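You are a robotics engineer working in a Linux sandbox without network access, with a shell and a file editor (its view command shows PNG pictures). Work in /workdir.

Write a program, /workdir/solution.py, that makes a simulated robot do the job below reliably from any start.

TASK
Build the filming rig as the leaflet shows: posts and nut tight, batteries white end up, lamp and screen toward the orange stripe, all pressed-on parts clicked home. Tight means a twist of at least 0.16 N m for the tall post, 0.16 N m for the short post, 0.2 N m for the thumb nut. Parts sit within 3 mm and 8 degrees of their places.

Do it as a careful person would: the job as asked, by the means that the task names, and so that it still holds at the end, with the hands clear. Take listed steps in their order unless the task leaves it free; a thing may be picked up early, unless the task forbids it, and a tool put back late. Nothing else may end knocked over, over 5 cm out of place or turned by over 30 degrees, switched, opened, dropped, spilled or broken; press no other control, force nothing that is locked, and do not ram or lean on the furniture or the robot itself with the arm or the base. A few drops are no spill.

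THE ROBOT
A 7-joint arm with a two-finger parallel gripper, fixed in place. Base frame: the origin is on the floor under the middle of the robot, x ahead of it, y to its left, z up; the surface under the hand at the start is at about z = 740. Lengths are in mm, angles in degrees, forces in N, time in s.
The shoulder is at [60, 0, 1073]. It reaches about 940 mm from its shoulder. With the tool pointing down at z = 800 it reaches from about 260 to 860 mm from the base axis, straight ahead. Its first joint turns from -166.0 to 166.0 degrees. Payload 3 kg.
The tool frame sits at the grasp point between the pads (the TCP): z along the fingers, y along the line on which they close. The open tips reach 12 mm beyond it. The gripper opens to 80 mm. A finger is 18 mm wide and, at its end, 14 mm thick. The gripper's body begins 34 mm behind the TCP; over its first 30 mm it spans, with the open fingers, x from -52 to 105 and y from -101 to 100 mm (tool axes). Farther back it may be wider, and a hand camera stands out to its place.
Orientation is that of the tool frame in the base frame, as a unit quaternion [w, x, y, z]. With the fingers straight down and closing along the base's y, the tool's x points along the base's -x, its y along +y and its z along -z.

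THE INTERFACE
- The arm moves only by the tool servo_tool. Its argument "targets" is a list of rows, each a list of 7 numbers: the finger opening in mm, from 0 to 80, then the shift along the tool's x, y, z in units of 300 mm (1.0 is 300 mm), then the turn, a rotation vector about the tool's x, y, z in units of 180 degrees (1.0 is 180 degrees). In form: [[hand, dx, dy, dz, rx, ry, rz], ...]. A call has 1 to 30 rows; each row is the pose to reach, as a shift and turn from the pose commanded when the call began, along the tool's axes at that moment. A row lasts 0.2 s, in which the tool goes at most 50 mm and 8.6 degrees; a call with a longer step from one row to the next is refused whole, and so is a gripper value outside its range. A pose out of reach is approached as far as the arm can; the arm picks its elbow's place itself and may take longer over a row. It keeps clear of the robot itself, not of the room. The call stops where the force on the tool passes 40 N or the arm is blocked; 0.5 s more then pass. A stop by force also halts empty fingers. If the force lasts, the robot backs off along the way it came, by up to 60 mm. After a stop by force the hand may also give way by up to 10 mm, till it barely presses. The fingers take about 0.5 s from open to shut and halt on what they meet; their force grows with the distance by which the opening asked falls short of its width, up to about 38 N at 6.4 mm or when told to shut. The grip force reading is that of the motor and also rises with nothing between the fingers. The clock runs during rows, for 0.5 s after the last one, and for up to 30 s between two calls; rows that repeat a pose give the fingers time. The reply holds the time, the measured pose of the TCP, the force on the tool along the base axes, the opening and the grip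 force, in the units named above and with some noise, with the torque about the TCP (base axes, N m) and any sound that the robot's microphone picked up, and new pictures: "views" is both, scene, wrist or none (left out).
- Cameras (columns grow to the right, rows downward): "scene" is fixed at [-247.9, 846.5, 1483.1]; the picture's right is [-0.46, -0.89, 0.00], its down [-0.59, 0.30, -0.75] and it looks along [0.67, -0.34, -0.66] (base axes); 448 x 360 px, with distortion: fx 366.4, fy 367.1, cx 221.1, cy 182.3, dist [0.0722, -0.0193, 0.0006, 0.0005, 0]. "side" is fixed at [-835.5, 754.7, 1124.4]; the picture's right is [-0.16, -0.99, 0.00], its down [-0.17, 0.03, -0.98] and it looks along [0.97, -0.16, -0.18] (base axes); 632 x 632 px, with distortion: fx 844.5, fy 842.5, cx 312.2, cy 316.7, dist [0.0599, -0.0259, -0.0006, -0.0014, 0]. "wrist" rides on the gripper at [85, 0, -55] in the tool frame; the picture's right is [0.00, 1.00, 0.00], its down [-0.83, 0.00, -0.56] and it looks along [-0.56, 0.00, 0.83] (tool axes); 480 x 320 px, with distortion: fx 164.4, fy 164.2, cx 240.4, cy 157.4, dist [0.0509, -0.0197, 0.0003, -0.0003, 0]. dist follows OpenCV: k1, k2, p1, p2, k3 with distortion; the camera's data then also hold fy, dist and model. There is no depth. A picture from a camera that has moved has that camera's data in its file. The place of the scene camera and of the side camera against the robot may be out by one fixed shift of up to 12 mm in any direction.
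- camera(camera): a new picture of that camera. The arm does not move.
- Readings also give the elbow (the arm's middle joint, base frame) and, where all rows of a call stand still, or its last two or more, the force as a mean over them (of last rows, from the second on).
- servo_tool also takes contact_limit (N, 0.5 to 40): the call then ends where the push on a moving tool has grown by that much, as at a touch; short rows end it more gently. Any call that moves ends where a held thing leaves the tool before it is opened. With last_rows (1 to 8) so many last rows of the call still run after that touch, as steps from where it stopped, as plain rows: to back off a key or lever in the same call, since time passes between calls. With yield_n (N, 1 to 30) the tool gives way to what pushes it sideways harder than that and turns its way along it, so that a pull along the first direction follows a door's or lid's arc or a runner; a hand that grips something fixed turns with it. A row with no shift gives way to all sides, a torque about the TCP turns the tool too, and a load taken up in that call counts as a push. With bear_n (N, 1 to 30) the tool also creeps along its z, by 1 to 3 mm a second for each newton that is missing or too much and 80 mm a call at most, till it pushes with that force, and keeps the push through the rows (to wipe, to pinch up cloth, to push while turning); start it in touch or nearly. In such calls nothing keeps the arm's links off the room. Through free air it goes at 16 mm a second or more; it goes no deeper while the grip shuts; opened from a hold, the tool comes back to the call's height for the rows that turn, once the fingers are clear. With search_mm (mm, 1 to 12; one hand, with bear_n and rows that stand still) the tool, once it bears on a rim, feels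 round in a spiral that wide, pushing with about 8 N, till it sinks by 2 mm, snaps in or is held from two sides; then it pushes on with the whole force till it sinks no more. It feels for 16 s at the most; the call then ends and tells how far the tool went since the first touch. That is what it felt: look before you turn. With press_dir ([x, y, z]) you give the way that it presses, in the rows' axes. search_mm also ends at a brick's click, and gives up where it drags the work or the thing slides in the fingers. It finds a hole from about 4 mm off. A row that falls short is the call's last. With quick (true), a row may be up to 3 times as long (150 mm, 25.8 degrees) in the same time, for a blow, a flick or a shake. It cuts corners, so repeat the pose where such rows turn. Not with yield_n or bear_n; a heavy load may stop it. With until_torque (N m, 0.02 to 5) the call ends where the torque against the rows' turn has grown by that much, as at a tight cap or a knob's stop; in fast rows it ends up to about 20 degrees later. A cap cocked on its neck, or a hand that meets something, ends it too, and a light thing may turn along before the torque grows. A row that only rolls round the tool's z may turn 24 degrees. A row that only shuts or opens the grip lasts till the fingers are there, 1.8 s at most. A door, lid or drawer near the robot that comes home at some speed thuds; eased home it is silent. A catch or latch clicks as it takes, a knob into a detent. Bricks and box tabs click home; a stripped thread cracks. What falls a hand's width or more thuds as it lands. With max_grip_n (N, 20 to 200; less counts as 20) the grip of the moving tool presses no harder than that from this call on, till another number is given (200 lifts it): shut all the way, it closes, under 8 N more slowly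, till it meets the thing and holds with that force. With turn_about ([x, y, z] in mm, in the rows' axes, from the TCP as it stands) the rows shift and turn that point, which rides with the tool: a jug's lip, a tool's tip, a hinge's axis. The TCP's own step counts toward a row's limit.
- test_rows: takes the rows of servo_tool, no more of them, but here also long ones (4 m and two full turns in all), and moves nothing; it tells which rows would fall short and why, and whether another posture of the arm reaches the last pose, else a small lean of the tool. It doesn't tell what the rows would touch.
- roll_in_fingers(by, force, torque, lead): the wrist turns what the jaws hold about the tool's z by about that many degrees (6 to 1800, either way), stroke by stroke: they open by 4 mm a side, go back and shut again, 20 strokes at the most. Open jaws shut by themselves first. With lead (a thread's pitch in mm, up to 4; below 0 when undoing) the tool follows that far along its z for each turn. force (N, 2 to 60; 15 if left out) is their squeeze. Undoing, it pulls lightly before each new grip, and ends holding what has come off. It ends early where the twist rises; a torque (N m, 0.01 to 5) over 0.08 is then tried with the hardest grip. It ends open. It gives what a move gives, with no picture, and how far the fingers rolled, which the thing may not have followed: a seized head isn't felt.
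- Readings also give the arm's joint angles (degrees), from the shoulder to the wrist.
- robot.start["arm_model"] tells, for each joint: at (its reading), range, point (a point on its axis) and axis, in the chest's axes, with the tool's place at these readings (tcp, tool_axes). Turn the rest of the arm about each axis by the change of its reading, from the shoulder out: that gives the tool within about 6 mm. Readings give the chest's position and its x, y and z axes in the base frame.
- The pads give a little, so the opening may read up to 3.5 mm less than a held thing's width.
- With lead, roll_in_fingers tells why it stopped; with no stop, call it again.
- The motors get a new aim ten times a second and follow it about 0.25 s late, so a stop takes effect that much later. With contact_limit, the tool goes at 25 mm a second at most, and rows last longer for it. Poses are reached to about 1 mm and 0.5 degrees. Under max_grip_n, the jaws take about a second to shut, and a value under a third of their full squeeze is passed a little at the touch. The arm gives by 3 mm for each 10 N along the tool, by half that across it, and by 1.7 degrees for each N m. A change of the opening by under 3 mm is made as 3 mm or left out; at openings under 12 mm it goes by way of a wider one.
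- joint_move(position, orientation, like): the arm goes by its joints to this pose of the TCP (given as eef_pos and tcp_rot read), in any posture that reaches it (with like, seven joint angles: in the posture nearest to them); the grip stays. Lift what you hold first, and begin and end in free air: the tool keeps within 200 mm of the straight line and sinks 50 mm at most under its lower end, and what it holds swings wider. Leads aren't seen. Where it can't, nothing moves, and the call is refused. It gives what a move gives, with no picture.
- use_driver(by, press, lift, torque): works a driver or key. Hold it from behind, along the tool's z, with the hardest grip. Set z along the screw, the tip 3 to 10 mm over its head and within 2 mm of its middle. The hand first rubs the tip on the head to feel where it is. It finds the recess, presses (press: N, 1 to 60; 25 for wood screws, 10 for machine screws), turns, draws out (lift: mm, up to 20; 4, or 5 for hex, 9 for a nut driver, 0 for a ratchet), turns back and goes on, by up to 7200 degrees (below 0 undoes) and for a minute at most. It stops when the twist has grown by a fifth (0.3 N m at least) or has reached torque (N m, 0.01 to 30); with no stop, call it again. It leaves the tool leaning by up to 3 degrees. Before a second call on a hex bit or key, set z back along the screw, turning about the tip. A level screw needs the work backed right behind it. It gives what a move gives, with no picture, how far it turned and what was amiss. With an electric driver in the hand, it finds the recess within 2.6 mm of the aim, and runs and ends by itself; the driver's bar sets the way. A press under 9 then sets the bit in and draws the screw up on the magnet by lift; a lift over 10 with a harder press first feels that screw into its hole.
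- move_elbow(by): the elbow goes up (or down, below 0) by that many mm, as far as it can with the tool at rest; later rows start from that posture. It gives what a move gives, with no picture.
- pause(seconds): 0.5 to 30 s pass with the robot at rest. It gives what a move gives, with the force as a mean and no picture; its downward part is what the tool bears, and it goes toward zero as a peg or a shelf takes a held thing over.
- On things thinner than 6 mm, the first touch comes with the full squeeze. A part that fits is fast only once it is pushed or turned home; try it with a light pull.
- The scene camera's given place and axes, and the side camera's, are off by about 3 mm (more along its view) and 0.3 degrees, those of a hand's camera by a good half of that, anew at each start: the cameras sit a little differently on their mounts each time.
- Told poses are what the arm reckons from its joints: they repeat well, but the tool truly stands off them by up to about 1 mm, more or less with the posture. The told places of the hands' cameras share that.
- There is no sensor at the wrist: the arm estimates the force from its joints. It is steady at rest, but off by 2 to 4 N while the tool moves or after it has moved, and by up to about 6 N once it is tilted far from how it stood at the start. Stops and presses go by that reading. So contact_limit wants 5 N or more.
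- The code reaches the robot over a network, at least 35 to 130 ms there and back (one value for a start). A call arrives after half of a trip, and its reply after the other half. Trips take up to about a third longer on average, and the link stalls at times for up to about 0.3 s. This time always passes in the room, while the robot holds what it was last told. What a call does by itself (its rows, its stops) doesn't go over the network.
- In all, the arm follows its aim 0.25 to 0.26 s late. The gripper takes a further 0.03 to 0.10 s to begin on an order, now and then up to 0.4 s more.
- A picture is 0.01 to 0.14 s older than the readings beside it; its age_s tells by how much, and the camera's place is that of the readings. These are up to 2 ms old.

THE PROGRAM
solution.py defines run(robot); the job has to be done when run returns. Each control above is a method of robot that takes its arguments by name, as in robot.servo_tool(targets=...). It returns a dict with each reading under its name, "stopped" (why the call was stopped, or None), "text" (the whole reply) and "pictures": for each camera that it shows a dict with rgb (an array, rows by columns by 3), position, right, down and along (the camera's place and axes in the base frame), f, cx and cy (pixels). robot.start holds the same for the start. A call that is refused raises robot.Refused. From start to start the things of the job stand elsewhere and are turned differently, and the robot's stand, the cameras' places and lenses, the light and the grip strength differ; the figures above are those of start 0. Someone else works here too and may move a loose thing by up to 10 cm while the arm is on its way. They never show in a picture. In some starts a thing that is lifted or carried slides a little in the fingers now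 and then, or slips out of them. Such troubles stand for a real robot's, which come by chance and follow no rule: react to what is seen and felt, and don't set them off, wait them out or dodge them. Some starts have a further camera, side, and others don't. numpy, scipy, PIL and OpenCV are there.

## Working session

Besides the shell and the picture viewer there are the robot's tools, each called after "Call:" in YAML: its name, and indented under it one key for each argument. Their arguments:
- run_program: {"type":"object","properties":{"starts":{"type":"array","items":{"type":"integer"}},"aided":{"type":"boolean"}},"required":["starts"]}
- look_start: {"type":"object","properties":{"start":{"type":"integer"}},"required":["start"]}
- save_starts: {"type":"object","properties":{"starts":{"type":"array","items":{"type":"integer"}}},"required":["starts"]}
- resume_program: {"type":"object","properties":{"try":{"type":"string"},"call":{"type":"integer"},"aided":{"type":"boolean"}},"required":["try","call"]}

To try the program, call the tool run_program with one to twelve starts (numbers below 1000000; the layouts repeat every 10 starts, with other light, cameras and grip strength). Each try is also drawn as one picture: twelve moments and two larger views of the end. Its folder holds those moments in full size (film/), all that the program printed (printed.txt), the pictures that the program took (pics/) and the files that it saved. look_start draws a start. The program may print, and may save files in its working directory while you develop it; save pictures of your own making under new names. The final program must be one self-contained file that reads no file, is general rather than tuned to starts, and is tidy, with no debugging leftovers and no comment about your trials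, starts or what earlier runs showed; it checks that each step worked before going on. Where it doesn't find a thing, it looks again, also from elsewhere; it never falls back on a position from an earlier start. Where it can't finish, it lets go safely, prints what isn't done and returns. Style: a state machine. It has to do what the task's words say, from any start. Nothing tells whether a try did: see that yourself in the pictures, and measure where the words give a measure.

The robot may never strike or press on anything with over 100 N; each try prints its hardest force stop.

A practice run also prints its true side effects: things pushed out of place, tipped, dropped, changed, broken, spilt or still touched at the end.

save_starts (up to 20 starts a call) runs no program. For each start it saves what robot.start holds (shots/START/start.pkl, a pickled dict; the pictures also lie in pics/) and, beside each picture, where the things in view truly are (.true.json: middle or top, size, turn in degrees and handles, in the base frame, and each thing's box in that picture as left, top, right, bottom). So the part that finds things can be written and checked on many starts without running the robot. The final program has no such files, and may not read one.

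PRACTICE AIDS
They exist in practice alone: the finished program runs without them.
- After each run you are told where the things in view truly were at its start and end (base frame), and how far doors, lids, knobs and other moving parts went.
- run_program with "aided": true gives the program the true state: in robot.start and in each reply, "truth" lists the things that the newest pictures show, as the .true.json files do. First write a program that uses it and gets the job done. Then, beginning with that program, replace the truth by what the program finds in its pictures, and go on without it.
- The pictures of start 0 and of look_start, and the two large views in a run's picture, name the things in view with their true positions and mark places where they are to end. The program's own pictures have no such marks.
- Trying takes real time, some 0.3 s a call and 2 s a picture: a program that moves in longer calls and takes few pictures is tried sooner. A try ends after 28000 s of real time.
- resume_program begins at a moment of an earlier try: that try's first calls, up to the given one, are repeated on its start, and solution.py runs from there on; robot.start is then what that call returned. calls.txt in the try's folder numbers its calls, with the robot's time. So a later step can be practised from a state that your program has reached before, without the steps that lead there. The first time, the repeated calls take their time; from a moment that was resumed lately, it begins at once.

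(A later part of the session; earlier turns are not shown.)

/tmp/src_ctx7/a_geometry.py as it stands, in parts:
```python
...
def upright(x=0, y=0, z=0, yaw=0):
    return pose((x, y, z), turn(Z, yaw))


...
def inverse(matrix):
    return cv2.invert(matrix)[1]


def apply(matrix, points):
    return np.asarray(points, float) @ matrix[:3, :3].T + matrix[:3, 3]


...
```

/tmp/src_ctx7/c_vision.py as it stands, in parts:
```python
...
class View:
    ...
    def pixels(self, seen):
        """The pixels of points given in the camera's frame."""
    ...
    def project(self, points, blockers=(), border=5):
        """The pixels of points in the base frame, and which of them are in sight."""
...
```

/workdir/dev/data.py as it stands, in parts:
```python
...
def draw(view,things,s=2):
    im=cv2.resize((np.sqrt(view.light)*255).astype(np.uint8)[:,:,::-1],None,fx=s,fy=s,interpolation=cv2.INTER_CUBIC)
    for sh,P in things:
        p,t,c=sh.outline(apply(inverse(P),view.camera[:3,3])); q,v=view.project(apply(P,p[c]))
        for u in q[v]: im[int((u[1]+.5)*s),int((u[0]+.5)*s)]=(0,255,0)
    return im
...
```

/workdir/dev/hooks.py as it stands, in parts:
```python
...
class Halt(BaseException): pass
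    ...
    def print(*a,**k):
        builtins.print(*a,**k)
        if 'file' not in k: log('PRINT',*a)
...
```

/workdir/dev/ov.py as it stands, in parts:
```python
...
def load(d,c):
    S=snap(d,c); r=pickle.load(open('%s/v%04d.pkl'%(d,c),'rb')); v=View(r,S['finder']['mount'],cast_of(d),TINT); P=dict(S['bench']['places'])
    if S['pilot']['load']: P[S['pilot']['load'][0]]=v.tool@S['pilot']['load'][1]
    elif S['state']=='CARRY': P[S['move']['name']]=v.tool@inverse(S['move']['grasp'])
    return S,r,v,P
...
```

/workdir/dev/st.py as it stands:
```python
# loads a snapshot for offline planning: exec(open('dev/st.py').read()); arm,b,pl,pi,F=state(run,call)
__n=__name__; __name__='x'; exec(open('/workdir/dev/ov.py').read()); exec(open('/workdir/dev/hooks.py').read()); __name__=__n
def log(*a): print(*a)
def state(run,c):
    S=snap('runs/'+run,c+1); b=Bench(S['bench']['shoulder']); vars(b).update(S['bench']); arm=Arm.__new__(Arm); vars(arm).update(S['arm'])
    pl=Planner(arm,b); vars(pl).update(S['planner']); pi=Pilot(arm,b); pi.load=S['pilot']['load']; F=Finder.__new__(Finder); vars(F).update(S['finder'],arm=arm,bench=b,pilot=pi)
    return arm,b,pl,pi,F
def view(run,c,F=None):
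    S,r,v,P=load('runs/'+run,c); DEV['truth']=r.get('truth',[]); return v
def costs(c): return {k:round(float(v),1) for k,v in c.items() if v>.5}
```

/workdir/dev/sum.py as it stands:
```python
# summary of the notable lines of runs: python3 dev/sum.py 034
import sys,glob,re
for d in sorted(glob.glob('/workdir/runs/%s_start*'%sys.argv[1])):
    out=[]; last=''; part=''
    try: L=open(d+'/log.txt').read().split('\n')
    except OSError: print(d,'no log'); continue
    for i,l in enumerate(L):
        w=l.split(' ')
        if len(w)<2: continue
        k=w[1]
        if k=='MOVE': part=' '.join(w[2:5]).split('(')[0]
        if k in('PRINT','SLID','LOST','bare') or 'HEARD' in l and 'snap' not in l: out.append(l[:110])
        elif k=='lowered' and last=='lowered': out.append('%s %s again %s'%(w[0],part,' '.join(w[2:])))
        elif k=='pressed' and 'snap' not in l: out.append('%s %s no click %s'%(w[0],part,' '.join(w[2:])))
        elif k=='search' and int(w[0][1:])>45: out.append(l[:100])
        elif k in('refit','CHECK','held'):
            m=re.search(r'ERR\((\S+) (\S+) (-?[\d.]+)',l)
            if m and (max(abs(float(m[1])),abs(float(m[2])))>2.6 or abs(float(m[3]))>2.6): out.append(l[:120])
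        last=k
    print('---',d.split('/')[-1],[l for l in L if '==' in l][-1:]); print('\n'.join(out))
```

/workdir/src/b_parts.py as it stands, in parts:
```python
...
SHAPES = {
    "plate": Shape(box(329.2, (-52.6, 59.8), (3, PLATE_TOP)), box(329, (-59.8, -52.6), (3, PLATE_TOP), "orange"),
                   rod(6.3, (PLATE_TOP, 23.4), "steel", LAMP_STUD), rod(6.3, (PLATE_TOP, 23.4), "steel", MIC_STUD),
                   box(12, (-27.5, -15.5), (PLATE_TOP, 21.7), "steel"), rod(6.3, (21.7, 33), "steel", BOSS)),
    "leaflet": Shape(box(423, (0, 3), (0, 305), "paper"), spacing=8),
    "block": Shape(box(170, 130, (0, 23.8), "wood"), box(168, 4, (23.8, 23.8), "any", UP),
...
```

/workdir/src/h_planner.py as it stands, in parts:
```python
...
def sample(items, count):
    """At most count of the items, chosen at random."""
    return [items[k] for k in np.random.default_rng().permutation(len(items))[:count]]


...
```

```bash
cd /workdir; python3 dev/sum.py 042; grep -n -A28 'MOVE MOUNT phone' runs/042_start84/log.txt | cut -c1-150 | head -70
```

```text
--- 042_start80 ['#601 == FINISH block real 834s sim 1422']
#46 search block 0.54:0.13 0.54 0.03 0.04 0.02 0.03 0.02 0.02 0.04 0.02 0.09 0.03 
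#46 search lamp 0.63:0.63 0.32 0.06 0.17 0.08 0.01 0.00 0.01 0.05 0.06 0.01 0.10 ERR(0.0 1.4 0.8 y0.
#46 search cradle 0.56:0.56 0.19 0.18 0.05 0.01 0.06 0.08 0.04 0.00 0.13 0.02 0.02 ERR(-0.3 0.3 -0.1
#46 search nut 0.39:0.38 ERR(0.8 -0.4 0.3)
#46 search short post 0.42:0.42 0.00 0.00 ERR(-0.5 -0.0 0.1)
#46 search holder 0.73:0.73 0.09 0.01 0.01 0.05 0.01 0.02 0.02 0.01 0.01 0.00 0.02 ERR(-0.5 -0.5 0.8
#46 search cover 0.90:0.90 0.90 0.13 0.08 0.30 0.08 0.25 0.04 0.34 0.09 0.05 0.02 ERR(0.3 0.9 0.7 y-
#46 search windscreen 0.45:0.45 0.00 0.08 0.04 0.00 0.00 0.03 0.04 0.03 0.01 0.01 0.01 ERR(0.4 -0.6 
#46 search clamp 0.59:0.59 0.41 0.29 0.25 0.00 0.03 0.00 0.00 0.00 0.04 0.00 0.02 ERR(-0.4 0.3 0.3 y
#46 search tall post 0.67:0.67 0.06 0.13 0.07 0.08 0.08 0.04 0.13 0.08 0.07 0.09 0.05 ERR(0.4 1.2 0.
#601 PRINT The rig is built.
--- 042_start81 ['#640 == FINISH block real 904s sim 1522']
#46 search block 0.48:0.14 0.48 0.03 0.05 0.03 0.03 0.02 0.04 0.02 0.04 0.05 0.02 
#46 search lamp 0.61:0.61 0.38 0.16 0.02 0.07 0.01 0.02 0.10 0.12 0.10 0.06 0.04 ERR(-0.2 -0.5 0.6 y
#46 search cradle 0.56:0.56 0.01 0.02 0.15 0.02 0.05 0.02 0.01 0.01 0.00 0.01 0.08 ERR(-0.7 -0.2 -0.
#46 search nut 0.54:0.54 ERR(0.3 -0.7 0.1)
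#46 search short post 0.43:0.43 0.00 0.00 0.01 0.00 ERR(-0.4 -0.8 -0.1)
#46 search holder 0.72:0.72 0.01 0.05 0.02 0.03 0.02 0.02 0.02 0.01 0.00 0.03 0.02 ERR(-0.3 -0.5 0.5
#46 search cover 0.83:0.83 0.83 0.12 0.13 0.09 0.13 0.13 0.01 0.10 0.14 0.09 0.01 ERR(-0.8 0.2 0.5 y
#46 search windscreen 0.42:0.42 0.10 0.00 0.05 0.03 0.03 0.01 0.03 0.02 0.03 0.03 0.00 ERR(-0.6 -0.1
#46 search clamp 0.68:0.68 0.42 0.26 0.26 0.02 0.00 0.05 0.03 0.00 0.02 0.00 0.06 ERR(-0.7 -0.4 0.1 
#46 search tall post 0.63:0.63 0.06 0.05 0.11 0.04 0.05 0.03 0.07 0.07 0.03 0.09 0.23 ERR(-0.5 -0.6 
#449 held filter s0.83 n109 c1.00 d(-0.4 0.3 5.1|-0.0 0.8 -0.0) s0 0.76 c0 0.93 w25.0 ERR(0.3 -0.3 5.2 y-0.7) ERR(-0.0 -
#461 MOUNT filter  again [-0.7  0.3  5.9] [-0. -1.  1.]
#464 MOUNT filter  again [0.9 0.1 5.8] [-1. -0.  0.]
#467 MOUNT filter  again [-0.6  0.5  6. ] [-0. -1. -0.]
#471 MOUNT filter  again [0.8 0.5 5.8] [-1. -0. -0.]
#474 MOUNT filter  again [-0.8  0.7  5.9] [ 0. -2. -0.]
#477 MOUNT filter  again [-0.6  0.4  6. ] [-4. -4.  1.]
#477 PRINT filter, insert: the filter did not go in
#480 held filter s0.87 n109 c1.00 d(-0.0 0.1 4.7|-0.1 0.1 0.0) s0 0.51 c0 0.94 w25.0 ERR(-0.1 0.5 4.7 y0.5) ERR(-0.2 0.6
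#480 SLID filter ERR(-0.2 0.6 0.0 y0.5)
#640 refit block s0.44 n788 c0.87 d(-3.8 -7.1 -0.0|0.0 0.0 0.6) ERR(8.6 -11.2 0.6 y0.1)
#640 PRINT The rig is built.
--- 042_start82 ['#588 == FINISH block real 845s sim 1426']
#46 search block 0.44:0.17 0.44 0.04 0.05 0.04 0.04 0.03 0.09 0.04 0.04 0.01 0.02 
#46 search lamp 0.56:0.56 0.38 0.03 0.08 0.19 0.05 0.07 0.02 0.15 0.03 0.07 0.07 ERR(1.3 0.1 0.4 y-0
#46 search cradle 0.53:0.53 0.09 0.01 0.00 0.00 0.01 0.00 0.00 0.01 0.01 0.02 0.01 ERR(0.1 -0.4 -0.5
#46 search nut 0.43:0.40 ERR(0.7 -0.0 -0.1)
#46 search short post 0.47:0.47 0.03 ERR(-0.0 -0.9 -0.3)
#46 search holder 0.65:0.65 0.00 0.01 0.05 0.01 0.02 0.02 0.09 0.02 0.02 0.01 0.00 ERR(0.3 -0.6 0.4)
#46 search cover 0.64:0.64 0.64 0.08 0.07 0.07 0.04 0.04 0.08 0.05 0.04 0.03 0.04 ERR(1.0 0.8 0.3 y-
#46 search windscreen 0.41:0.41 0.10 0.00 0.00 0.03 0.00 0.03 0.01 0.00 0.00 0.01 0.03 ERR(0.6 -0.1 
#46 search clamp 0.55:0.55 0.38 0.21 0.16 0.06 0.00 0.00 0.04 0.00 0.00 0.00 0.00 ERR(-0.3 -0.2 -0.1
#46 search tall post 0.34:0.32 0.05 0.08 0.05 0.07 0.04 0.07 0.07 0.13 0.13 0.05 0.06 0.08 0.05 0.09
#588 PRINT The rig is built.
--- 042_start83 ['#565 == FINISH block real 831s sim 1416']
#46 search block 0.49:0.15 0.49 0.04 0.05 0.04 0.02 0.03 0.04 0.03 0.05 0.01 0.01 
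#46 search lamp 0.52:0.52 0.36 0.19 0.10 0.07 0.02 0.01 0.00 0.08 0.08 0.07 0.05 ERR(-1.6 0.8 0.7 y0
#46 search cradle 0.61:0.61 0.00 0.10 0.02 0.01 0.01 0.09 0.01 0.01 0.01 0.02 0.05 ERR(-1.6 0.2 -0.2
#46 search nut 0.44:0.43 ERR(-0.4 -0.4 0.2)
#46 search short post 0.42:0.41 0.00 ERR(-1.0 -0.5 0.0)
#46 search holder 0.82:0.82 0.06 0.03 0.02 0.06 0.08 0.03 0.11 0.02 0.08 0.03 0.02 ERR(-1.1 0.1 0.7)
#46 search cover 0.87:0.87 0.86 0.30 0.05 0.29 0.05 0.04 0.06 0.06 0.06 0.12 0.06 ERR(-1.2 0.1 0.6 y
#46 search windscreen 0.40:0.40 0.00 0.11 0.04 0.02 0.00 0.03 0.04 0.03 0.02 0.03 0.00 ERR(-0.3 -0.0
#46 search clamp 0.52:0.52 0.34 0.21 0.20 0.07 0.00 0.03 0.00 0.01 0.01 0.02 0.00 ERR(-1.3 -0.4 0.2 
#46 search tall post 0.60:0.60 0.07 0.06 0.07 0.10 0.07 0.04 0.06 0.05 0.06 0.17 0.03 ERR(-1.0 0.8 0
#260 CHECK nut s0.75 n92 c0.63 d(0.3 1.6 -3.7|-0.0 0.0 -0.0) ERR(-0.5 1.2 -3.0)
#559 refit block s0.12 n822 c0.66 d(-0.5 1.5 0.0|0.0 -0.0 0.6) ERR(-23.8 47.4 0.2 y0.8)
#565 search block 0.70:0.48 0.70 0.12 0.13 0.21 0.34 0.14 0.14 0.29 0.19 0.15 0.16 ERR(-1.6 0.1 0.2 
#565 PRINT The rig is built.
--- 042_start84 ['#749 == FINISH block real 978s sim 1741']
#46 search block 0.52:0.18 0.52 0.04 0.02 0.03 0.02 0.04 0.06 0.03 0.02 0.03 0.02 
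#46 search lamp 0.58:0.58 0.38 0.18 0.10 0.11 0.08 0.03 0.02 0.01 0.02 0.07 0.09 ERR(0.1 0.2 0.2 y0.
#46 search cradle 0.50:0.50 0.18 0.01 0.01 0.13 0.01 0.01 0.02 0.01 0.01 0.03 0.07 ERR(0.3 -0.6 -0.7
#46 search nut 0.36:0.35 ERR(1.6 -0.2 -0.3)
#46 search short post 0.44:0.44 0.00 ERR(0.4 -0.3 -0.5)
#46 search holder 0.81:0.81 0.04 0.03 0.03 0.03 0.03 0.03 0.05 0.04 0.05 0.04 0.01 ERR(0.4 -1.0 0.2)
#46 search cover 0.83:0.83 0.82 0.06 0.09 0.09 0.19 0.07 0.07 0.03 0.04 0.04 0.06 ERR(0.6 0.6 0.1 y0
#46 search windscreen 0.40:0.40 0.00 0.11 0.04 0.03 0.04 0.03 0.05 0.03 0.00 0.00 0.03 ERR(0.5 -0.9 
#46 search clamp 0.61:0.61 0.45 0.21 0.18 0.00 0.04 0.02 0.00 0.02 0.00 0.00 0.00 ERR(0.4 -0.6 -0.3 
#46 search tall post 0.44:0.44 0.07 0.08 0.04 0.07 0.05 0.12 0.11 0.26 0.25 0.10 0.08 ERR(0.8 1.3 0.
#327 bare plate 0.96 ERR(-0.1 -0.9 1.7 y0.3)
#333 bare plate 0.81 ERR(-0.2 -0.9 1.7 y0.3)
#339 bare plate 0.37 ERR(-0.1 -0.9 1.7 y0.3)
#386 MOUNT holder  again [0.7 0.5 0.2] [ 1.  2. -1.]
#522 held phone s0.88 n39 c0.90 d(0.2 0.9 11.1|0.0 0.1 0.1) s0 0.41 c0 0.75 w7.8 ERR(1.1 -0.6 12.7 y-0.2) ERR(0.7 -1.5 1
#522 SLID phone ERR(0.7 -1.5 1.7 y-0.3)
#536 PRINT phone, check: the phone sits off its place
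#579 PRINT phone, check: the phone sits off its place
#622 PRINT phone, check: the phone sits off its place
#749 refit block s0.25 n732 c0.89 d(1.5 -2.0 0.0|0.0 -0.0 0.0) ERR(7.8 5.8 0.6 y-0.6)
#749 PRINT The rig is built.
--- 042_start85 ['#589 == FINISH block real 870s sim 1467']
#46 search block 0.46:0.14 0.46 0.03 0.03 0.04 0.03 0.02 0.02 0.07 0.03 0.02 0.03 
#46 search lamp 0.54:0.54 0.36 0.18 0.11 0.03 0.12 0.05 0.01 0.09 0.10 0.08 0.06 ERR(0.7 0.5 -0.9 y-
#46 search cradle 0.61:0.61 0.01 0.02 0.09 0.01 0.12 0.02 0.08 0.02 0.01 0.01 0.01 ERR(0.4 0.1 -1.8 
#46 search nut 0.39:0.39 ERR(0.6 0.5 -1.4)
#46 search short post 0.44:0.44 0.00 0.00 0.01 ERR(-1.1 -0.5 -1.6)
#46 search holder 0.73:0.73 0.01 0.03 0.01 0.01 0.01 0.06 0.03 0.01 0.02 0.01 0.01 ERR(-1.6 -0.5 -0.
#46 search cover 0.76:0.76 0.76 0.06 0.05 0.05 0.05 0.06 0.05 0.06 0.04 0.06 0.30 ERR(0.1 0.2 -1.0 y
#46 search windscreen 0.40:0.40 0.08 0.00 0.00 0.03 0.00 0.01 0.03 0.00 0.05 0.00 0.01 ERR(0.3 -0.6 
#46 search clamp 0.54:0.54 0.37 0.13 0.17 0.03 0.01 0.00 0.00 0.02 0.00 0.02 0.00 ERR(-0.5 0.0 -1.4 
#46 search tall post 0.56:0.56 0.05 0.06 0.07 0.12 0.06 0.10 0.07 0.05 0.10 0.04 0.18 ERR(-1.1 0.4 -
#510 bare windscreen 1.00 ERR(67.3 -11.6 -0.7)
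#510 refit windscreen s0.00 n145 c0.00 d(0.0 0.0 0.0|0.0 0.0 0.0) ERR(67.3 -11.6 -0.7)
#514 refit windscreen s0.00 n268 c0.00 d(0.0 0.0 0.0|0.0 0.0 0.0) ERR(67.3 -11.6 -0.7)
#520 search windscreen 0.37:0.37 0.01 0.01 0.02 0.01 0.02 0.01 0.01 0.01 0.00 0.01 0.00 0.00 0.01 ER
#589 PRINT The rig is built.
--- 042_start86 ['#646 == FINISH block real 931s sim 1636']
#46 search block 0.49:0.10 0.49 0.02 0.04 0.02 0.04 0.03 0.03 0.02 0.02 0.02 0.02 
#46 search lamp 0.56:0.56 0.28 0.12 0.01 0.07 0.01 0.09 0.05 0.02 0.02 0.05 0.09 ERR(-0.6 0.6 1.5 y0
#46 search cradle 0.49:0.49 0.01 0.02 0.13 0.01 0.04 0.01 0.08 0.01 0.01 0.01 0.01 ERR(-0.6 0.2 0.5 
#46 search nut 0.40:0.40 ERR(-0.1 0.0 1.0)
#46 search short post 0.45:0.45 0.02 0.00 ERR(-0.4 -0.1 0.8)
#46 search holder 0.70:0.70 0.00 0.01 0.01 0.00 0.00 0.00 0.01 0.01 0.07 0.01 0.01 ERR(-0.1 0.0 1.4)
#46 search cover 0.85:0.85 0.85 0.09 0.06 0.08 0.12 0.07 0.08 0.18 0.02 0.12 0.12 ERR(-1.0 0.5 1.4 y
#46 search windscreen 0.37:0.37 0.00 0.00 0.04 0.10 0.02 0.00 0.02 0.01 0.00 0.03 0.00 0.05 0.02 0.0
#46 search clamp 0.55:0.55 0.22 0.35 0.18 0.03 0.01 0.03 0.00 0.03 0.00 0.06 0.00 ERR(-0.7 0.5 1.0 y
#46 search tall post 0.61:0.61 0.04 0.13 0.06 0.04 0.04 0.26 0.11 0.05 0.07 0.08 0.13 ERR(-0.5 0.1 1
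#48 refit plate s0.78 n133 c0.92 d(0.4 -1.3 -0.0|0.0 0.0 -0.1) ERR(0.2 -1.3 2.8 y0.1)
#62 refit plate s0.74 n641 c0.86 d(-2.4 6.7 -0.0|-0.0 -0.0 -1.5) ERR(-0.2 0.5 2.8 y0.1)
#73 refit plate s0.72 n234 c0.92 d(0.3 0.1 -0.0|-0.0 -0.0 0.0) ERR(0.1 0.6 2.8 y0.1)
#108 refit plate s0.66 n636 c0.96 d(-0.3 -0.3 0.0|0.0 0.0 0.1) ERR(-0.1 -0.8 2.8 y0.1)
#110 bare short post 1.00 ERR(85.7 -19.0 1.7)
#110 refit short post s0.00 n168 c0.00 d(0.0 0.0 0.0|0.0 0.0 0.0) ERR(85.7 -19.0 1.7)
#114 refit short post s0.00 n305 c0.00 d(-0.5 0.4 0.0|-0.0 -0.0 0.0) ERR(85.2 -18.5 1.7)
#120 search short post 0.37:0.36 ERR(0.3 -0.3 1.7)
#131 refit plate s0.63 n234 c0.75 d(-0.4 0.4 -0.0|-0.0 0.0 -0.1) ERR(-0.6 -0.3 2.8 y0.1)
#139 MOUNT short post again [-0.2 -1.   0.8] [ 0. -2.  3.]
#176 refit plate s0.54 n852 c0.75 d(-0.5 -0.1 0.0|0.0 0.0 -0.1) ERR(-0.1 -0.4 2.8 y0.0)
#187 refit plate s0.62 n582 c0.85 d(0.4 0.1 -0.0|0.0 -0.0 -0.1) ERR(0.3 -0.2 2.8 y-0.0)
#198 refit plate s0.63 n1403 c0.88 d(-0.3 0.3 -0.0|-0.0 -0.0 -0.0) ERR(0.0 0.0 2.8 y-0.0)
#207 refit plate s0.48 n657 c0.92 d(-0.3 -1.2 -0.0|0.0 -0.0 0.1) ERR(-0.2 -1.1 2.8 y0.1)
#320 refit plate s0.58 n1771 c0.84 d(-0.5 0.7 -0.0|0.0 0.0 -0.2) ERR(-0.7 0.6 2.8 y-0.1)
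#344 refit plate s0.57 n137 c0.96 d(0.5 -0.5 0.0|0.0 0.0 0.1) ERR(-0.2 0.1 2.8 y0.0)
#364 refit plate s0.63 n1673 c0.82 d(-0.1 0.4 0.0|0.0 0.0 -0.1) ERR(-0.3 0.5 2.8 y-0.0)
#375 refit plate s0.57 n742 c0.75 d(-0.3 -0.2 0.0|0.0 -0.0 0.0) ERR(-0.6 0.3 2.8 y0.0)
#391 refit plate s0.64 n1403 c0.72 d(-0.0 -0.1 0.0|-0.0 -0.0 0.1) ERR(-0.6 0.1 2.8 y0.1)
#434 refit plate s0.63 n998 c0.81 d(0.1 0.5 0.0|-0.0 0.0 -0.3) ERR(-0.6 0.7 2.8 y-0.3)
#445 refit plate s0.63 n1111 c0.77 d(-0.1 -0.4 0.0|0.0 0.0 0.0) ERR(-0.7 0.3 2.8 y-0.2)
#456 refit plate s0.62 n811 c0.74 d(-0.2 0.3 0.0|-0.0 0.0 0.1) ERR(-0.9 0.5 2.8 y-0.2)
#467 refit plate s0.61 n1423 c0.81 d(0.8 -0.1 0.0|0.0 0.0 0.2) ERR(-0.1 0.4 2.8 y0.0)
#482 refit plate s0.67 n892 c0.81 d(-0.1 0.1 -0.0|-0.0 0.0 -0.1) ERR(-0.3 0.5 2.8 y-0.1)
#497 refit plate s0.56 n1661 c0.79 d(-0.1 0.0 0.0|0.0 0.0 0.0) ERR(-0.3 0.5 2.8 y-0.1)
#508 held cover s0.64 n128 c0.39 d(-1.6 -0.2 1.8|0.1 0.3 -0.1) s0 0.51 c0 0.40 w59.3 ERR(0.5 0.5 2.7 y0.2) ERR(1.8 1.5 0
#508 refit plate s0.57 n1083 c0.82 d(0.2 -0.2 -0.0|0.0 0.0 0.1) ERR(-0.2 0.3 2.8 y-0.0)
#524 refit plate s0.56 n1291 c0.83 d(-0.5 -0.2 0.0|0.0 0.0 -0.1) ERR(-0.7 0.1 2.8 y-0.1)
#536 refit plate s0.58 n330 c0.72 d(0.3 -0.5 -0.0|0.0 -0.0 0.1) ERR(-0.4 -0.4 2.8 y-0.1)
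#548 refit plate s0.52 n1966 c0.78 d(0.2 0.6 0.0|-0.0 -0.0 0.1) ERR(-0.2 0.2 2.8 y0.1)
#559 refit plate s0.61 n953 c0.75 d(-0.1 -0.3 -0.0|-0.0 -0.0 -0.1) ERR(-0.3 -0.0 2.8 y-0.1)
#571 refit plate s0.57 n2069 c0.68 d(-0.1 0.0 0.0|0.0 0.0 0.0) ERR(-0.4 0.0 2.8 y-0.0)
#582 refit plate s0.63 n1047 c0.74 d(0.1 0.0 -0.0|-0.0 -0.0 0.0) ERR(-0.3 0.0 2.8 y0.0)
#599 refit plate s0.56 n2095 c0.69 d(-0.0 -0.2 0.0|0.0 -0.0 -0.1) ERR(-0.3 -0.1 2.8 y-0.1)
#610 refit plate s0.65 n412 c0.73 d(-0.2 -0.1 0.0|-0.0 -0.0 0.1) ERR(-0.6 -0.2 2.8 y0.0)
#631 refit plate s0.63 n2011 c0.83 d(0.4 0.2 -0.0|0.0 -0.0 -0.0) ERR(-0.2 -0.0 2.8 y-0.0)
#646 PRINT The rig is built.
--- 042_start87 ['#532 == FINISH block real 822s sim 1373']
#312 MOUNT holder  again [-0.9 -1.4  0.9] [0. 1. 1.]
#390 MOUNT filter  again [ 0.4 -0.1  1.6] [-3.  2. -0.]
#532 PRINT The rig is built.
--- 042_start89 ['#659 == FINISH block real 937s sim 1646']
#46 search block 0.47:0.15 0.47 0.03 0.05 0.03 0.06 0.02 0.03 0.08 0.04 0.03 0.05 
#46 search lamp 0.48:0.48 0.11 0.31 0.08 0.07 0.05 0.00 0.01 0.06 0.00 0.08 0.02 ERR(-0.5 0.4 0.2 y0
#46 search cradle 0.63:0.63 0.16 0.04 0.01 0.02 0.13 0.06 0.14 0.04 0.01 0.08 0.03 ERR(-0.7 0.5 -0.8
#46 search nut 0.49:0.49 ERR(0.5 -0.3 -0.3)
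#46 search short post 0.47:0.47 0.00 0.01 0.00 ERR(-0.7 -0.2 -0.5)
#46 search holder 0.66:0.66 0.09 0.01 0.00 0.08 0.01 0.01 0.01 0.04 0.01 0.01 0.05 ERR(-0.1 -0.6 0.1
#46 search cover 0.90:0.90 0.90 0.29 0.43 0.08 0.30 0.10 0.09 0.10 0.07 0.06 0.28 ERR(-0.4 0.5 0.1 y
#46 search windscreen 0.45:0.45 0.14 0.00 0.00 0.00 0.02 0.07 0.00 0.03 0.04 0.00 0.04 ERR(-0.4 -0.4
#46 search clamp 0.57:0.57 0.41 0.19 0.18 0.04 0.04 0.00 0.01 0.01 0.03 0.02 0.07 ERR(0.1 -1.0 -0.3 
#46 search tall post 0.61:0.61 0.06 0.01 0.17 0.09 0.10 0.24 0.07 0.10 0.07 0.10 0.09 ERR(-0.3 0.3 -
#125 PRINT short post, carry: the arm was stopped on its way: stopped in row 4: the held thing left the tool; 
#393 MOUNT holder  again [-0.2 -0.8  0.3] [ 2. -1.  0.]
#437 MOUNT left battery again [ 0.1 -1.4 34.7] [ 0. -1.  2.]
#439 MOUNT left battery again [ 1.8  0.9 -1.6] [1. 0. 3.]
#644 refit block s0.53 n769 c0.86 d(-7.2 -1.8 -0.0|0.0 -0.0 4.7) ERR(-9.1 11.9 0.1 y0.2)
#646 refit block s0.65 n245 c0.98 d(0.8 0.3 0.0|0.0 -0.0 -0.2) ERR(-8.3 12.2 0.1 y-0.0)
#659 PRINT The rig is built.
164:#507 MOVE MOUNT phone (-37, 0, 59) lean 0 {'lamp': 3}
165-#511 refit block s0.60 n821 c0.98 d(-0.4 -0.3 -0.0|-0.0 -0.0 -0.1) ERR(-0.6 -0.5 0.6 y-0.4)
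166-#511 refit phone s0.53 n389 c1.00 d(0.7 0.8 0.0|0.6 -0.7 -0.1) ERR(-0.9 -0.1 1.0 y-0.6)
167-#513 refit block s0.78 n384 c0.95 d(0.3 -0.5 0.0|-0.0 0.0 0.1) ERR(-0.3 -1.0 0.6 y-0.3)
168-#513 refit phone s0.92 n72 c0.87 d(0.4 -0.5 0.0|-0.1 0.1 -0.1) ERR(-0.1 -0.9 1.0 y-0.6)
169-#519 gripped 8.1 [ 0.1 -0.1 -0.3] [-2.  0.  2.]
170-#522 held phone s0.88 n39 c0.90 d(0.2 0.9 11.1|0.0 0.1 0.1) s0 0.41 c0 0.75 w7.8 ERR(1.1 -0.6 12.7 y-0.2) ERR(0.7 -1.5 1.7 y-0.3)
171-#522 SLID phone ERR(0.7 -1.5 1.7 y-0.3)
172-#522 refit plate s0.54 n334 c0.72 d(-0.4 -0.8 -0.0|0.0 -0.0 -0.1) ERR(-0.3 -1.7 1.7 y0.2)
173-#522 refit cradle s0.45 n166 c0.66 d(-0.2 -0.3 -0.0|0.0 -0.0 0.4) ERR(-0.0 -0.5 0.6 y0.3)
174-#529 lowered [0.1 0.3 1.6] [-1.  0.  2.]
175-#536 refit plate s0.53 n1972 c0.79 d(0.4 0.9 0.0|-0.0 0.0 0.2) ERR(0.1 -0.8 1.7 y0.4)
176-#536 CHECK phone s0.58 n498 c0.92 d(-3.2 0.5 -2.8|0.0 0.0 -0.2) ERR(-1.7 2.1 -1.6 y0.3)
177-#536 PRINT phone, check: the phone sits off its place
178-#536 == RECOVER phone real 806s sim 1402
179-#542 refit plate s0.55 n2154 c0.81 d(0.0 0.1 0.0|-0.0 -0.0 0.1) ERR(0.1 -0.6 1.7 y0.4)
180-#548 lie phone 664 (541 594 r65) 0.65 0.31 0.00 0.18 0.00 0.04 0.02 0.00 0.00 0.00 0.00 0.00 0.70 0.02 0.02 0.02 0.03 => 0.70 up(0.00 0.01 1.00) a
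181-#548 == PLAN phone real 822s sim 1421
182:#548 MOVE MOUNT phone (37, 0, 59) lean 0 {'cradle': 3}
183-#552 refit plate s0.57 n1948 c0.78 d(0.1 -0.4 0.0|-0.0 0.0 -0.1) ERR(0.2 -1.0 1.7 y0.4)
184-#552 refit phone s0.62 n499 c0.94 d(-1.0 0.1 1.4|0.1 -0.6 -0.0) ERR(-1.0 0.1 0.9 y0.1 t0/1)
185-#554 refit plate s0.49 n529 c0.80 d(0.9 0.1 0.0|-0.0 0.0 -0.1) ERR(1.2 -0.9 1.7 y0.3)
186-#554 refit phone s0.85 n74 c1.00 d(-0.1 0.4 0.0|0.0 0.6 0.3) ERR(0.2 0.5 0.9 y0.3)
187-#560 gripped 8.1 [-0.  -0.3  0.4] [-1. -1.  1.]
188-#563 held phone s0.86 n41 c1.00 d(-0.0 0.2 0.6|0.0 0.0 0.1) s0 0.86 c0 1.00 w8.1 ERR(0.3 -0.3 0.9 y-0.4) ERR(0.4 -0.0 0.3 y-0.5)
189-#563 refit plate s0.50 n352 c0.71 d(-0.8 0.0 0.0|-0.0 -0.0 -0.1) ERR(0.4 -0.9 1.7 y0.2)
190-#563 refit cradle s0.34 n168 c0.48 d(-0.0 -0.0 -0.0|-0.0 -0.0 0.1) ERR(0.6 0.3 0.6 y0.4)
191-#572 lowered [ 0.4 -0.7  0.7] [-2.  0.  2.]
192-#579 refit plate s0.49 n1963 c0.79 d(-0.4 0.1 0.0|-0.0 0.0 0.2) ERR(-0.0 -0.8 1.7 y0.4)
193-#579 CHECK phone s0.56 n494 c0.93 d(-3.7 0.1 -2.7|0.0 0.0 0.0) ERR(-1.5 2.0 -1.5 y-0.4)
194-#579 PRINT phone, check: the phone sits off its place
195-#579 == RECOVER phone real 847s sim 1473
196-#585 refit plate s0.56 n2166 c0.81 d(0.2 0.1 0.0|-0.0 -0.0 -0.0) ERR(0.2 -0.7 1.7 y0.4)
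197-#591 lie phone 664 (540 594 r65) 0.63 0.00 0.39 0.60 0.02 0.00 0.02 0.00 0.00 0.00 0.00 0.00 0.68 0.02 0.02 0.02 0.03 => 0.68 up(0.00 0.01 1.00) a
198-#591 == PLAN phone real 861s sim 1494
199:#591 MOVE MOUNT phone (37, 0, 59) lean 0 {'cradle': 4}
200-#595 refit plate s0.57 n1963 c0.79 d(-0.0 -0.0 0.0|-0.0 0.0 -0.0) ERR(0.2 -0.7 1.7 y0.4)
201-#595 refit phone s0.64 n498 c0.93 d(-0.7 0.1 0.7|-0.0 -0.4 -0.1) ERR(-0.4 0.7 0.2 y-0.5)
202-#597 refit plate s0.73 n497 c0.77 d(-0.2 -0.6 0.0|-0.0 0.0 -0.0) ERR(-0.0 -1.3 1.7 y0.4)
203-#597 refit phone s0.87 n117 c0.78 d(-0.6 0.2 0.7|-0.5 -0.0 -0.2) ERR(-1.2 0.6 0.8 y-0.6)
204-#603 gripped 8.1 [-0.5 -0.4 -0.2] [-2.  0. -1.]
205-#606 held phone s0.71 n72 c0.76 d(0.0 1.2 0.1|0.0 -0.1 0.1) s0 0.71 c0 0.80 w8.1 ERR(0.0 0.1 -0.1 y-0.3 t1/0) ERR(-0.7 -0.8 -0.2 y-0.3 t1/0)
206-#606 refit plate s0.73 n306 c0.81 d(-0.4 -0.0 -0.0|-0.0 0.0 0.1) ERR(-0.4 -1.3 1.7 y0.5)
207-#606 refit cradle s0.61 n101 c0.78 d(0.1 -0.1 -0.0|0.0 -0.0 -0.1) ERR(-0.0 -0.3 0.6 y0.6)
208-#615 lowered [0.  0.5 0.6] [-2. -1.  2.]
209-#622 refit plate s0.55 n1972 c0.78 d(0.6 0.4 0.0|-0.0 0.0 -0.2) ERR(0.1 -0.9 1.7 y0.3)
210-#622 CHECK phone s0.58 n497 c0.93 d(-2.2 0.7 -2.7|0.0 0.0 -0.2) ERR(-1.6 1.4 -1.5 y0.3)
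211-#622 PRINT phone, check: the phone sits off its place
212-#622 == RECOVER phone real 882s sim 1541
213-#628 refit plate s0.56 n2151 c0.82 d(0.0 0.1 0.0|-0.0 -0.0 0.1) ERR(0.1 -0.8 1.7 y0.5)
214-#634 lie phone 664 (542 593 r65) 0.52 0.29 0.00 0.22 0.00 0.01 0.00 0.00 0.00 0.00 0.00 0.00 0.68 0.02 0.02 0.02 0.02 => 0.68 up(0.00 0.01 1.00) a
215-#634 == PLAN phone real 893s sim 1559
216:#634 MOVE MOUNT phone (37, 0, 59) lean 0 {}
217-#638 refit plate s0.58 n1952 c0.79 d(0.2 0.1 0.0|-0.0 0.0 -0.1) ERR(0.3 -0.7 1.7 y0.4)
218-#638 refit phone s0.64 n500 c0.93 d(-0.6 -0.1 0.9|-0.2 -0.6 -0.1) ERR(-0.4 -0.1 0.2 y0.1 t0/1)
219-#640 refit plate s0.54 n517 c0.79 d(0.6 -0.2 0.0|-0.0 0.0 -0.0) ERR(0.9 -0.9 1.7 y0.4)
220-#640 refit phone s0.81 n74 c1.00 d(-0.4 0.4 1.2|0.8 1.2 0.2) ERR(0.6 -0.4 1.3 y0.3)
221-#644 gripped 8.1 [ 0.  -0.5  0.3] [-1. -1.  1.]
222-#647 held phone s0.88 n42 c1.00 d(-0.0 0.4 2.2|0.0 0.2 0.2) s0 0.79 c0 1.00 w8.1 ERR(0.1 -0.5 1.0 y0.4 t1/1) ERR(0.4 -0.0 -1.1 y0.2 t1/1)
223-#647 refit plate s0.50 n357 c0.69 d(-0.6 0.1 0.0|-0.0 -0.0 -0.2) ERR(0.4 -0.8 1.7 y0.2)
224-#647 refit cradle s0.32 n173 c0.41 d(0.1 0.0 -0.0|0.0 -0.0 0.0) ERR(0.9 0.3 0.6 y0.4)
225-#651 lowered [ 0.1 -0.5  1.4] [-1.  2.  0.]
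226-#658 refit plate s0.52 n1962 c0.78 d(-0.3 -0.1 0.0|-0.0 0.0 0.1) ERR(0.1 -1.0 1.7 y0.3)
227-#658 CHECK phone s0.59 n501 c0.95 d(0.1 -0.3 -2.3|0.0 0.0 0.3) ERR(0.5 0.2 -1.1 y-0.2)
228-#658 == PLAN microphone real 912s sim 1603
229-#658 MOVE MOUNT microphone (0, 0, 86) lean 0 {'itself': 2}
230-#660 refit block s0.74 n518 c0.84 d(0.3 0.9 0.0|0.0 0.0 -0.1) ERR(-0.0 -0.2 0.6 y-0.4)
231-#664 gripped 15.3 [-0.1 -0.3 -0.3] [-1.  0.  1.]
232-#667 held microphone s0.65 n105 c0.84 d(-0.3 0.1 -0.9|0.2 -0.2 0.0) s0 0.62 c0 0.84 w15.3 ERR(-0.5 -0.8 0.7) ERR(-0.2 -0.5 1.6)
233-#667 refit plate s0.58 n856 c0.73 d(-0.1 0.3 -0.0|-0.0 -0.0 0.0) ERR(0.0 -0.7 1.7 y0.4)
```

```bash
cd /workdir; sed -i 's/int(w\[0\]\[1:\])>45/int(w[0][1:])>48/; s/abs(float(m\[3\]))>2.6/abs(float(m[3]))>3.6/' dev/sum.py; cat dev/ov.py | head -30; grep -h 'CHECK phone' runs/04[02]*/log.txt | cut -c1-110; sed -n '/^#32[0-9]/p' runs/042_start84/log.txt | cut -c1-130
```

```text
# overlay of the model (from the snapshot before the picture) on saved views: python3 dev/ov.py run call[:name] ...
exec(open('/workdir/dev/data.py').read())
def snap(d,c):
    fs=[f for f in sorted(glob.glob(d+'/s*.pkl'),key=os.path.getmtime) if int(os.path.basename(f)[1:5])<c]; return pickle.load(open(fs[-1],'rb'))
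def load(d,c):
    S=snap(d,c); r=pickle.load(open('%s/v%04d.pkl'%(d,c),'rb')); v=View(r,S['finder']['mount'],cast_of(d),TINT); P=dict(S['bench']['places'])
    if S['pilot']['load']: P[S['pilot']['load'][0]]=v.tool@S['pilot']['load'][1]
    elif S['state']=='CARRY': P[S['move']['name']]=v.tool@inverse(S['move']['grasp'])
    return S,r,v,P
if __name__=='__main__':
    ims=[]
    for a in sys.argv[1:]:
        if '_start' in a: d='runs/'+a; continue
        c,n=(a.split(':')+[None])[:2]; S,r,v,P=load(d,int(c)); s=4 if n else 1.5
        raw=draw(v,[],s); im=draw(v,[(SHAPES[k],p) for k,p in P.items()],s) if n else raw
        if n:
            u=v.project(apply(P[n],SHAPES[n].middle)[None])[0][0]; x,y=int(np.clip(u[0]-55,0,370)*s),int(np.clip(u[1]-55,0,210)*s)
            im=np.vstack([raw[y:y+440,x:x+440],im[y:y+440,x:x+440]])
        ims.append(im)
    if not n:
        while len(ims)%2: ims.append(ims[0]*0)
        cv2.imwrite('pics/a.png',np.vstack([np.hstack(ims[i:i+2]) for i in range(0,len(ims),2)]))
    else: cv2.imwrite('pics/a.png',np.hstack(ims))
#470 CHECK phone s0.63 n504 c1.00 d(0.5 0.1 -2.3|0.0 0.0 -0.1) ERR(0.2 0.5 -1.5 y0.4)
#512 CHECK phone s0.62 n507 c0.99 d(0.2 0.8 -2.4|0.0 0.0 0.1) ERR(-0.1 1.1 -1.0 y-0.3)
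#470 CHECK phone s0.59 n506 c0.98 d(0.6 0.3 -2.2|0.0 -0.0 0.2) ERR(0.6 1.3 -1.2 y0.3)
#511 CHECK phone s0.62 n499 c0.99 d(0.1 0.5 -2.6|0.0 0.0 -0.0) ERR(-0.5 0.9 -2.2 y-0.3)
#474 CHECK phone s0.58 n499 c0.91 d(-0.3 -0.5 -1.4|0.0 0.0 -0.5) ERR(-0.2 0.0 -0.8 y-0.2)
#567 CHECK phone s0.61 n506 c1.00 d(0.4 0.3 -2.3|0.0 0.0 -0.2) ERR(0.1 0.6 -1.9 y0.1)
#508 CHECK phone s0.60 n514 c1.00 d(1.2 0.2 -2.1|0.0 0.0 0.0) ERR(0.4 1.0 -1.2 y-0.0)
#508 CHECK phone s0.65 n507 c0.94 d(-0.0 0.7 -2.5|0.0 0.0 -0.4) ERR(0.5 0.9 -1.0 y-0.2)
#553 CHECK phone s0.56 n502 c0.91 d(-0.5 -0.3 -1.6|0.0 0.0 -0.1) ERR(-0.1 0.3 -0.4 y-0.3)
#496 CHECK phone s0.58 n506 c0.93 d(-0.2 0.3 -1.9|0.0 0.0 -0.0) ERR(0.8 0.4 -0.6 y0.4)
#468 CHECK phone s0.60 n508 c0.97 d(0.0 -0.1 -2.6|0.0 0.0 0.1) ERR(0.0 0.2 -1.9 y0.2)
#536 CHECK phone s0.58 n498 c0.92 d(-3.2 0.5 -2.8|0.0 0.0 -0.2) ERR(-1.7 2.1 -1.6 y0.3)
#579 CHECK phone s0.56 n494 c0.93 d(-3.7 0.1 -2.7|0.0 0.0 0.0) ERR(-1.5 2.0 -1.5 y-0.4)
#622 CHECK phone s0.58 n497 c0.93 d(-2.2 0.7 -2.7|0.0 0.0 -0.2) ERR(-1.6 1.4 -1.5 y0.3)
#658 CHECK phone s0.59 n501 c0.95 d(0.1 -0.3 -2.3|0.0 0.0 0.3) ERR(0.5 0.2 -1.1 y-0.2)
#485 CHECK phone s0.60 n501 c0.87 d(-1.3 -0.7 -0.8|0.0 0.0 -0.7) ERR(-0.4 0.7 -0.8 y-0.3)
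#548 CHECK phone s0.56 n500 c0.97 d(-0.6 -0.3 -1.5|0.0 -0.0 -0.0) ERR(-0.4 0.6 0.8 y-0.0)
#455 CHECK phone s0.57 n500 c0.93 d(-0.2 -0.7 -1.7|0.0 0.0 -0.2) ERR(-0.8 1.2 -1.1 y0.1)
#548 CHECK phone s0.63 n504 c0.97 d(0.6 0.6 -2.6|0.0 0.0 -0.1) ERR(0.4 0.1 -1.9 y-0.2)
#325 refit lamp s0.74 n856 c0.79 d(-0.4 -0.5 0.0|-0.0 0.0 -0.4) ERR(-0.2 0.3 1.3 y0.4)
#325 == PLAN lamp real 593s sim 1062
#325 MOVE MOUNT lamp (0, 4.3, 56) lean 0 {}
#327 bare plate 0.96 ERR(-0.1 -0.9 1.7 y0.3)
#327 refit lamp s0.87 n233 c0.85 d(0.4 -0.8 -0.0|0.0 -0.0 -0.1) ERR(0.1 -0.5 1.3 y0.2)
```

```bash
cd /workdir; export OMP_NUM_THREADS=1 OPENBLAS_NUM_THREADS=1; ls runs/042_start84/v05[23]*; cat dev/data.py; cat > /tmp/ph.py <<'E'
exec(open('/workdir/dev/st.py').read())
S,r,v,P=load('runs/042_start84',536); print([t for t in r['truth'] if 'phone' in t['name']])
ims=[]
for c in (533,536):
    try: S,r,v,P=load('runs/042_start84',c)
    except: S,r,v,P=load('runs/042_start84',c+1)
    s=4; u=v.project(apply(P['phone'],SHAPES['phone'].middle)[None])[0][0]; x,y=int(np.clip(u[0]-110,0,260)*s),int(np.clip(u[1]-55,0,210)*s)
    ims.append(np.vstack([draw(v,t,s)[y:y+440,x:x+880] for t in ([],[(SHAPES['phone'],P['phone'])])]))
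cv2.imwrite('pics/a.png',np.hstack(ims))
E
python3 /tmp/ph.py
```

```text
runs/042_start84/v0522.pkl
runs/042_start84/v0534.pkl
runs/042_start84/v0536.pkl
import sys,glob,pickle,time,os
for _f in sorted(glob.glob('/workdir/src/[a-z]_*.py')): exec(compile(open(_f).read(),_f,'exec'))
def log(*a,**k): pass
NAMES={'rig plate':'plate','phone cradle':'cradle','smartphone':'phone','lamp filter':'filter','thumb nut':'nut','video lamp':'lamp','battery cover':'cover','top clamp':'clamp','microphone holder':'holder','parts block':'block'}
def readings(d): return [pickle.load(open(f,'rb')) for f in sorted(glob.glob(d+'/v*.pkl'))]
def truths(rs):
    T={}
    for r in rs:
        for t in r['truth']: T[NAMES.get(t['name'],t['name'])]=upright(*t['centre'][:2],740.5,t['yaw'])
    T['block']=T['filter']; T.pop('battery',0)
    for n,p in IN_BLOCK.items(): T[n]=T['block']@p
    return T
def show(P): return '%s yaw %.1f tilt %.1f'%(P[:3,3].round(1),yaw_of(P),tilt_of(P))
def draw(view,things,s=2):
    im=cv2.resize((np.sqrt(view.light)*255).astype(np.uint8)[:,:,::-1],None,fx=s,fy=s,interpolation=cv2.INTER_CUBIC)
    for sh,P in things:
        p,t,c=sh.outline(apply(inverse(P),view.camera[:3,3])); q,v=view.project(apply(P,p[c]))
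        for u in q[v]: im[int((u[1]+.5)*s),int((u[0]+.5)*s)]=(0,255,0)
    return im
_casts={}
def cast_of(d,cam='wrist'):
    if (d,cam) not in _casts:
        import re; s=re.search(r'start(\d+)',d)[1]; f=glob.glob('/workdir/runs/*_start%s/pics/000_%s.png'%(s,cam))+glob.glob('/workdir/shots/%s/pics/000_%s.png'%(s,cam))
        _casts[d,cam]=colour_cast(cv2.imread(sorted(f)[0])[:,:,::-1])
    return _casts[d,cam]
TINT=(216.,.35)
[{'name': 'phone cradle', 'centre': [528.0, 573.0, 799.0], 'size': [44.0, 72.0, 96.0], 'yaw': -40.0, 'tilt': 0, 'foot_top_z': [751.0, 846.0]}, {'name': 'smartphone', 'centre': [543.0, 592.0, 798.0], 'size': [147.0, 8.0, 71.0], 'yaw': -40.0, 'tilt': 0, 'foot_top_z': [763.0, 834.0]}, {'name': 'microphone', 'centre': [688.0, 294.0, 795.0], 'size': [20.0, 20.0, 99.0], 'yaw': -51.0, 'tilt': 0, 'foot_top_z': [746.0, 845.0]}, {'name': 'microphone holder', 'centre': [641.0, 498.0, 809.0], 'size': [32.0, 32.0, 45.0], 'yaw': -72.0, 'tilt': 2, 'foot_top_z': [786.0, 832.0]}]
```

View /workdir/pics/a.png

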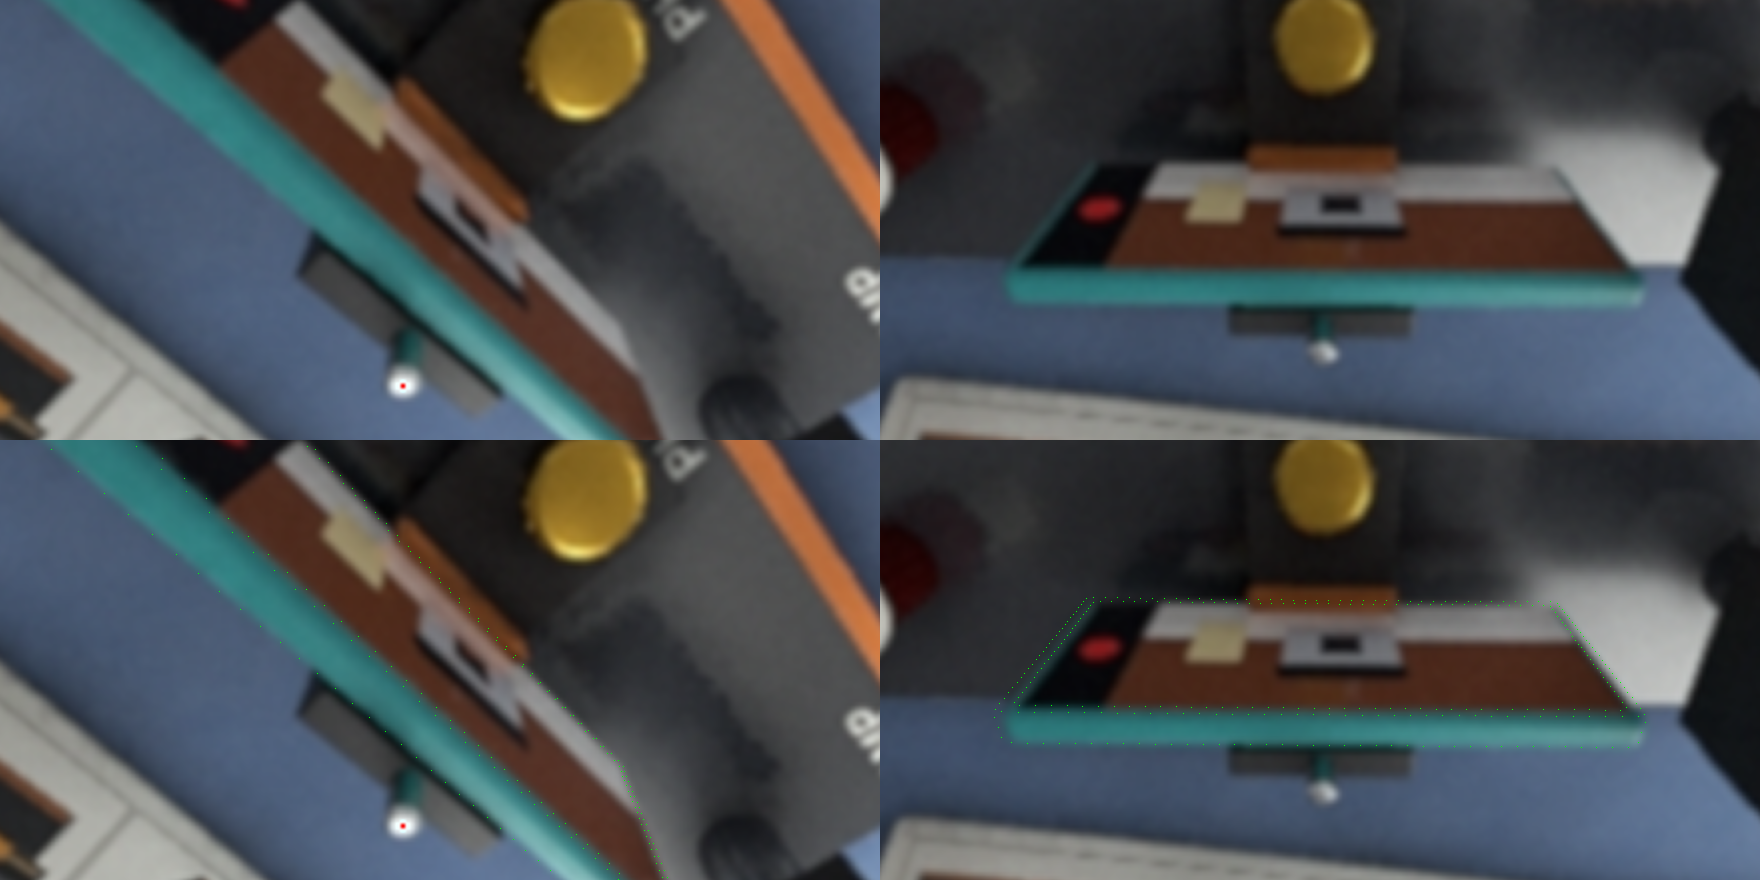

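```bash
cd /workdir; export OMP_NUM_THREADS=1 OPENBLAS_NUM_THREADS=1; cat > /tmp/ph.py <<'E'
exec(open('/workdir/dev/st.py').read())
import re
def log(*a): pass
C=[]
for d in sorted(glob.glob('runs/04[02]*')+glob.glob('runs/039*')):
    for l in open(d+'/log.txt'):
        if 'CHECK phone' in l:
            c=int(l.split()[0][1:]); cs=[int(f[-8:-4]) for f in sorted(glob.glob(d+'/v*.pkl'))]; cs=[k for k in cs if k<=c][-2:]
            L=[load(d,k) for k in cs]; t=[t for t in L[1][1]['truth']+L[0][1]['truth'] if t['name']=='smartphone']
            if t: C.append((d,[x[2] for x in L],L[1][3],t[0]))
pickle.dump([(d,[dict(vars(v),blockers=v.blockers[0][1],w=0) for v in V],P,t) for d,V,P,t in C],open('/tmp/phc.pkl','wb')); print(len(C))
ims=[]
for d,V,P,t in C[::4][:8]:
    T=upright(*(np.array(t['centre'])-35.25*Z),t['yaw'])
    xs,zs=np.meshgrid(np.arange(-80,80,.25),np.arange(76,-6,-.25)); pts=apply(T,np.c_[xs.ravel(),np.full(xs.size,-4.1),zs.ravel()])
    v=V[1]; px=v.pixels(apply(inverse(v.camera),pts)).reshape(*xs.shape,2); im=(np.sqrt(np.abs(v.sample(v.light,px)))*255).clip(0,255).astype(np.uint8)[:,:,::-1].copy()
    for x in (-73,-70,70,73): im[::6,int((x+80)*4)]=(0,255,0)
    for z in (0,3,67.5,70.5): im[int((76-z)*4),::6]=(0,255,0)
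    ims.append(im)
cv2.imwrite('pics/a.png',np.vstack([np.hstack(ims[i:i+2]) for i in range(0,6,2)]))
E
python3 /tmp/ph.py
```

```text
Traceback (most recent call last):
  File "/tmp/ph.py", line 6, in <module>
    for l in open(d+'/log.txt'):
             ~~~~^^^^^^^^^^^^^^
FileNotFoundError: [Errno 2] No such file or directory: 'runs/040_start77/log.txt'
```

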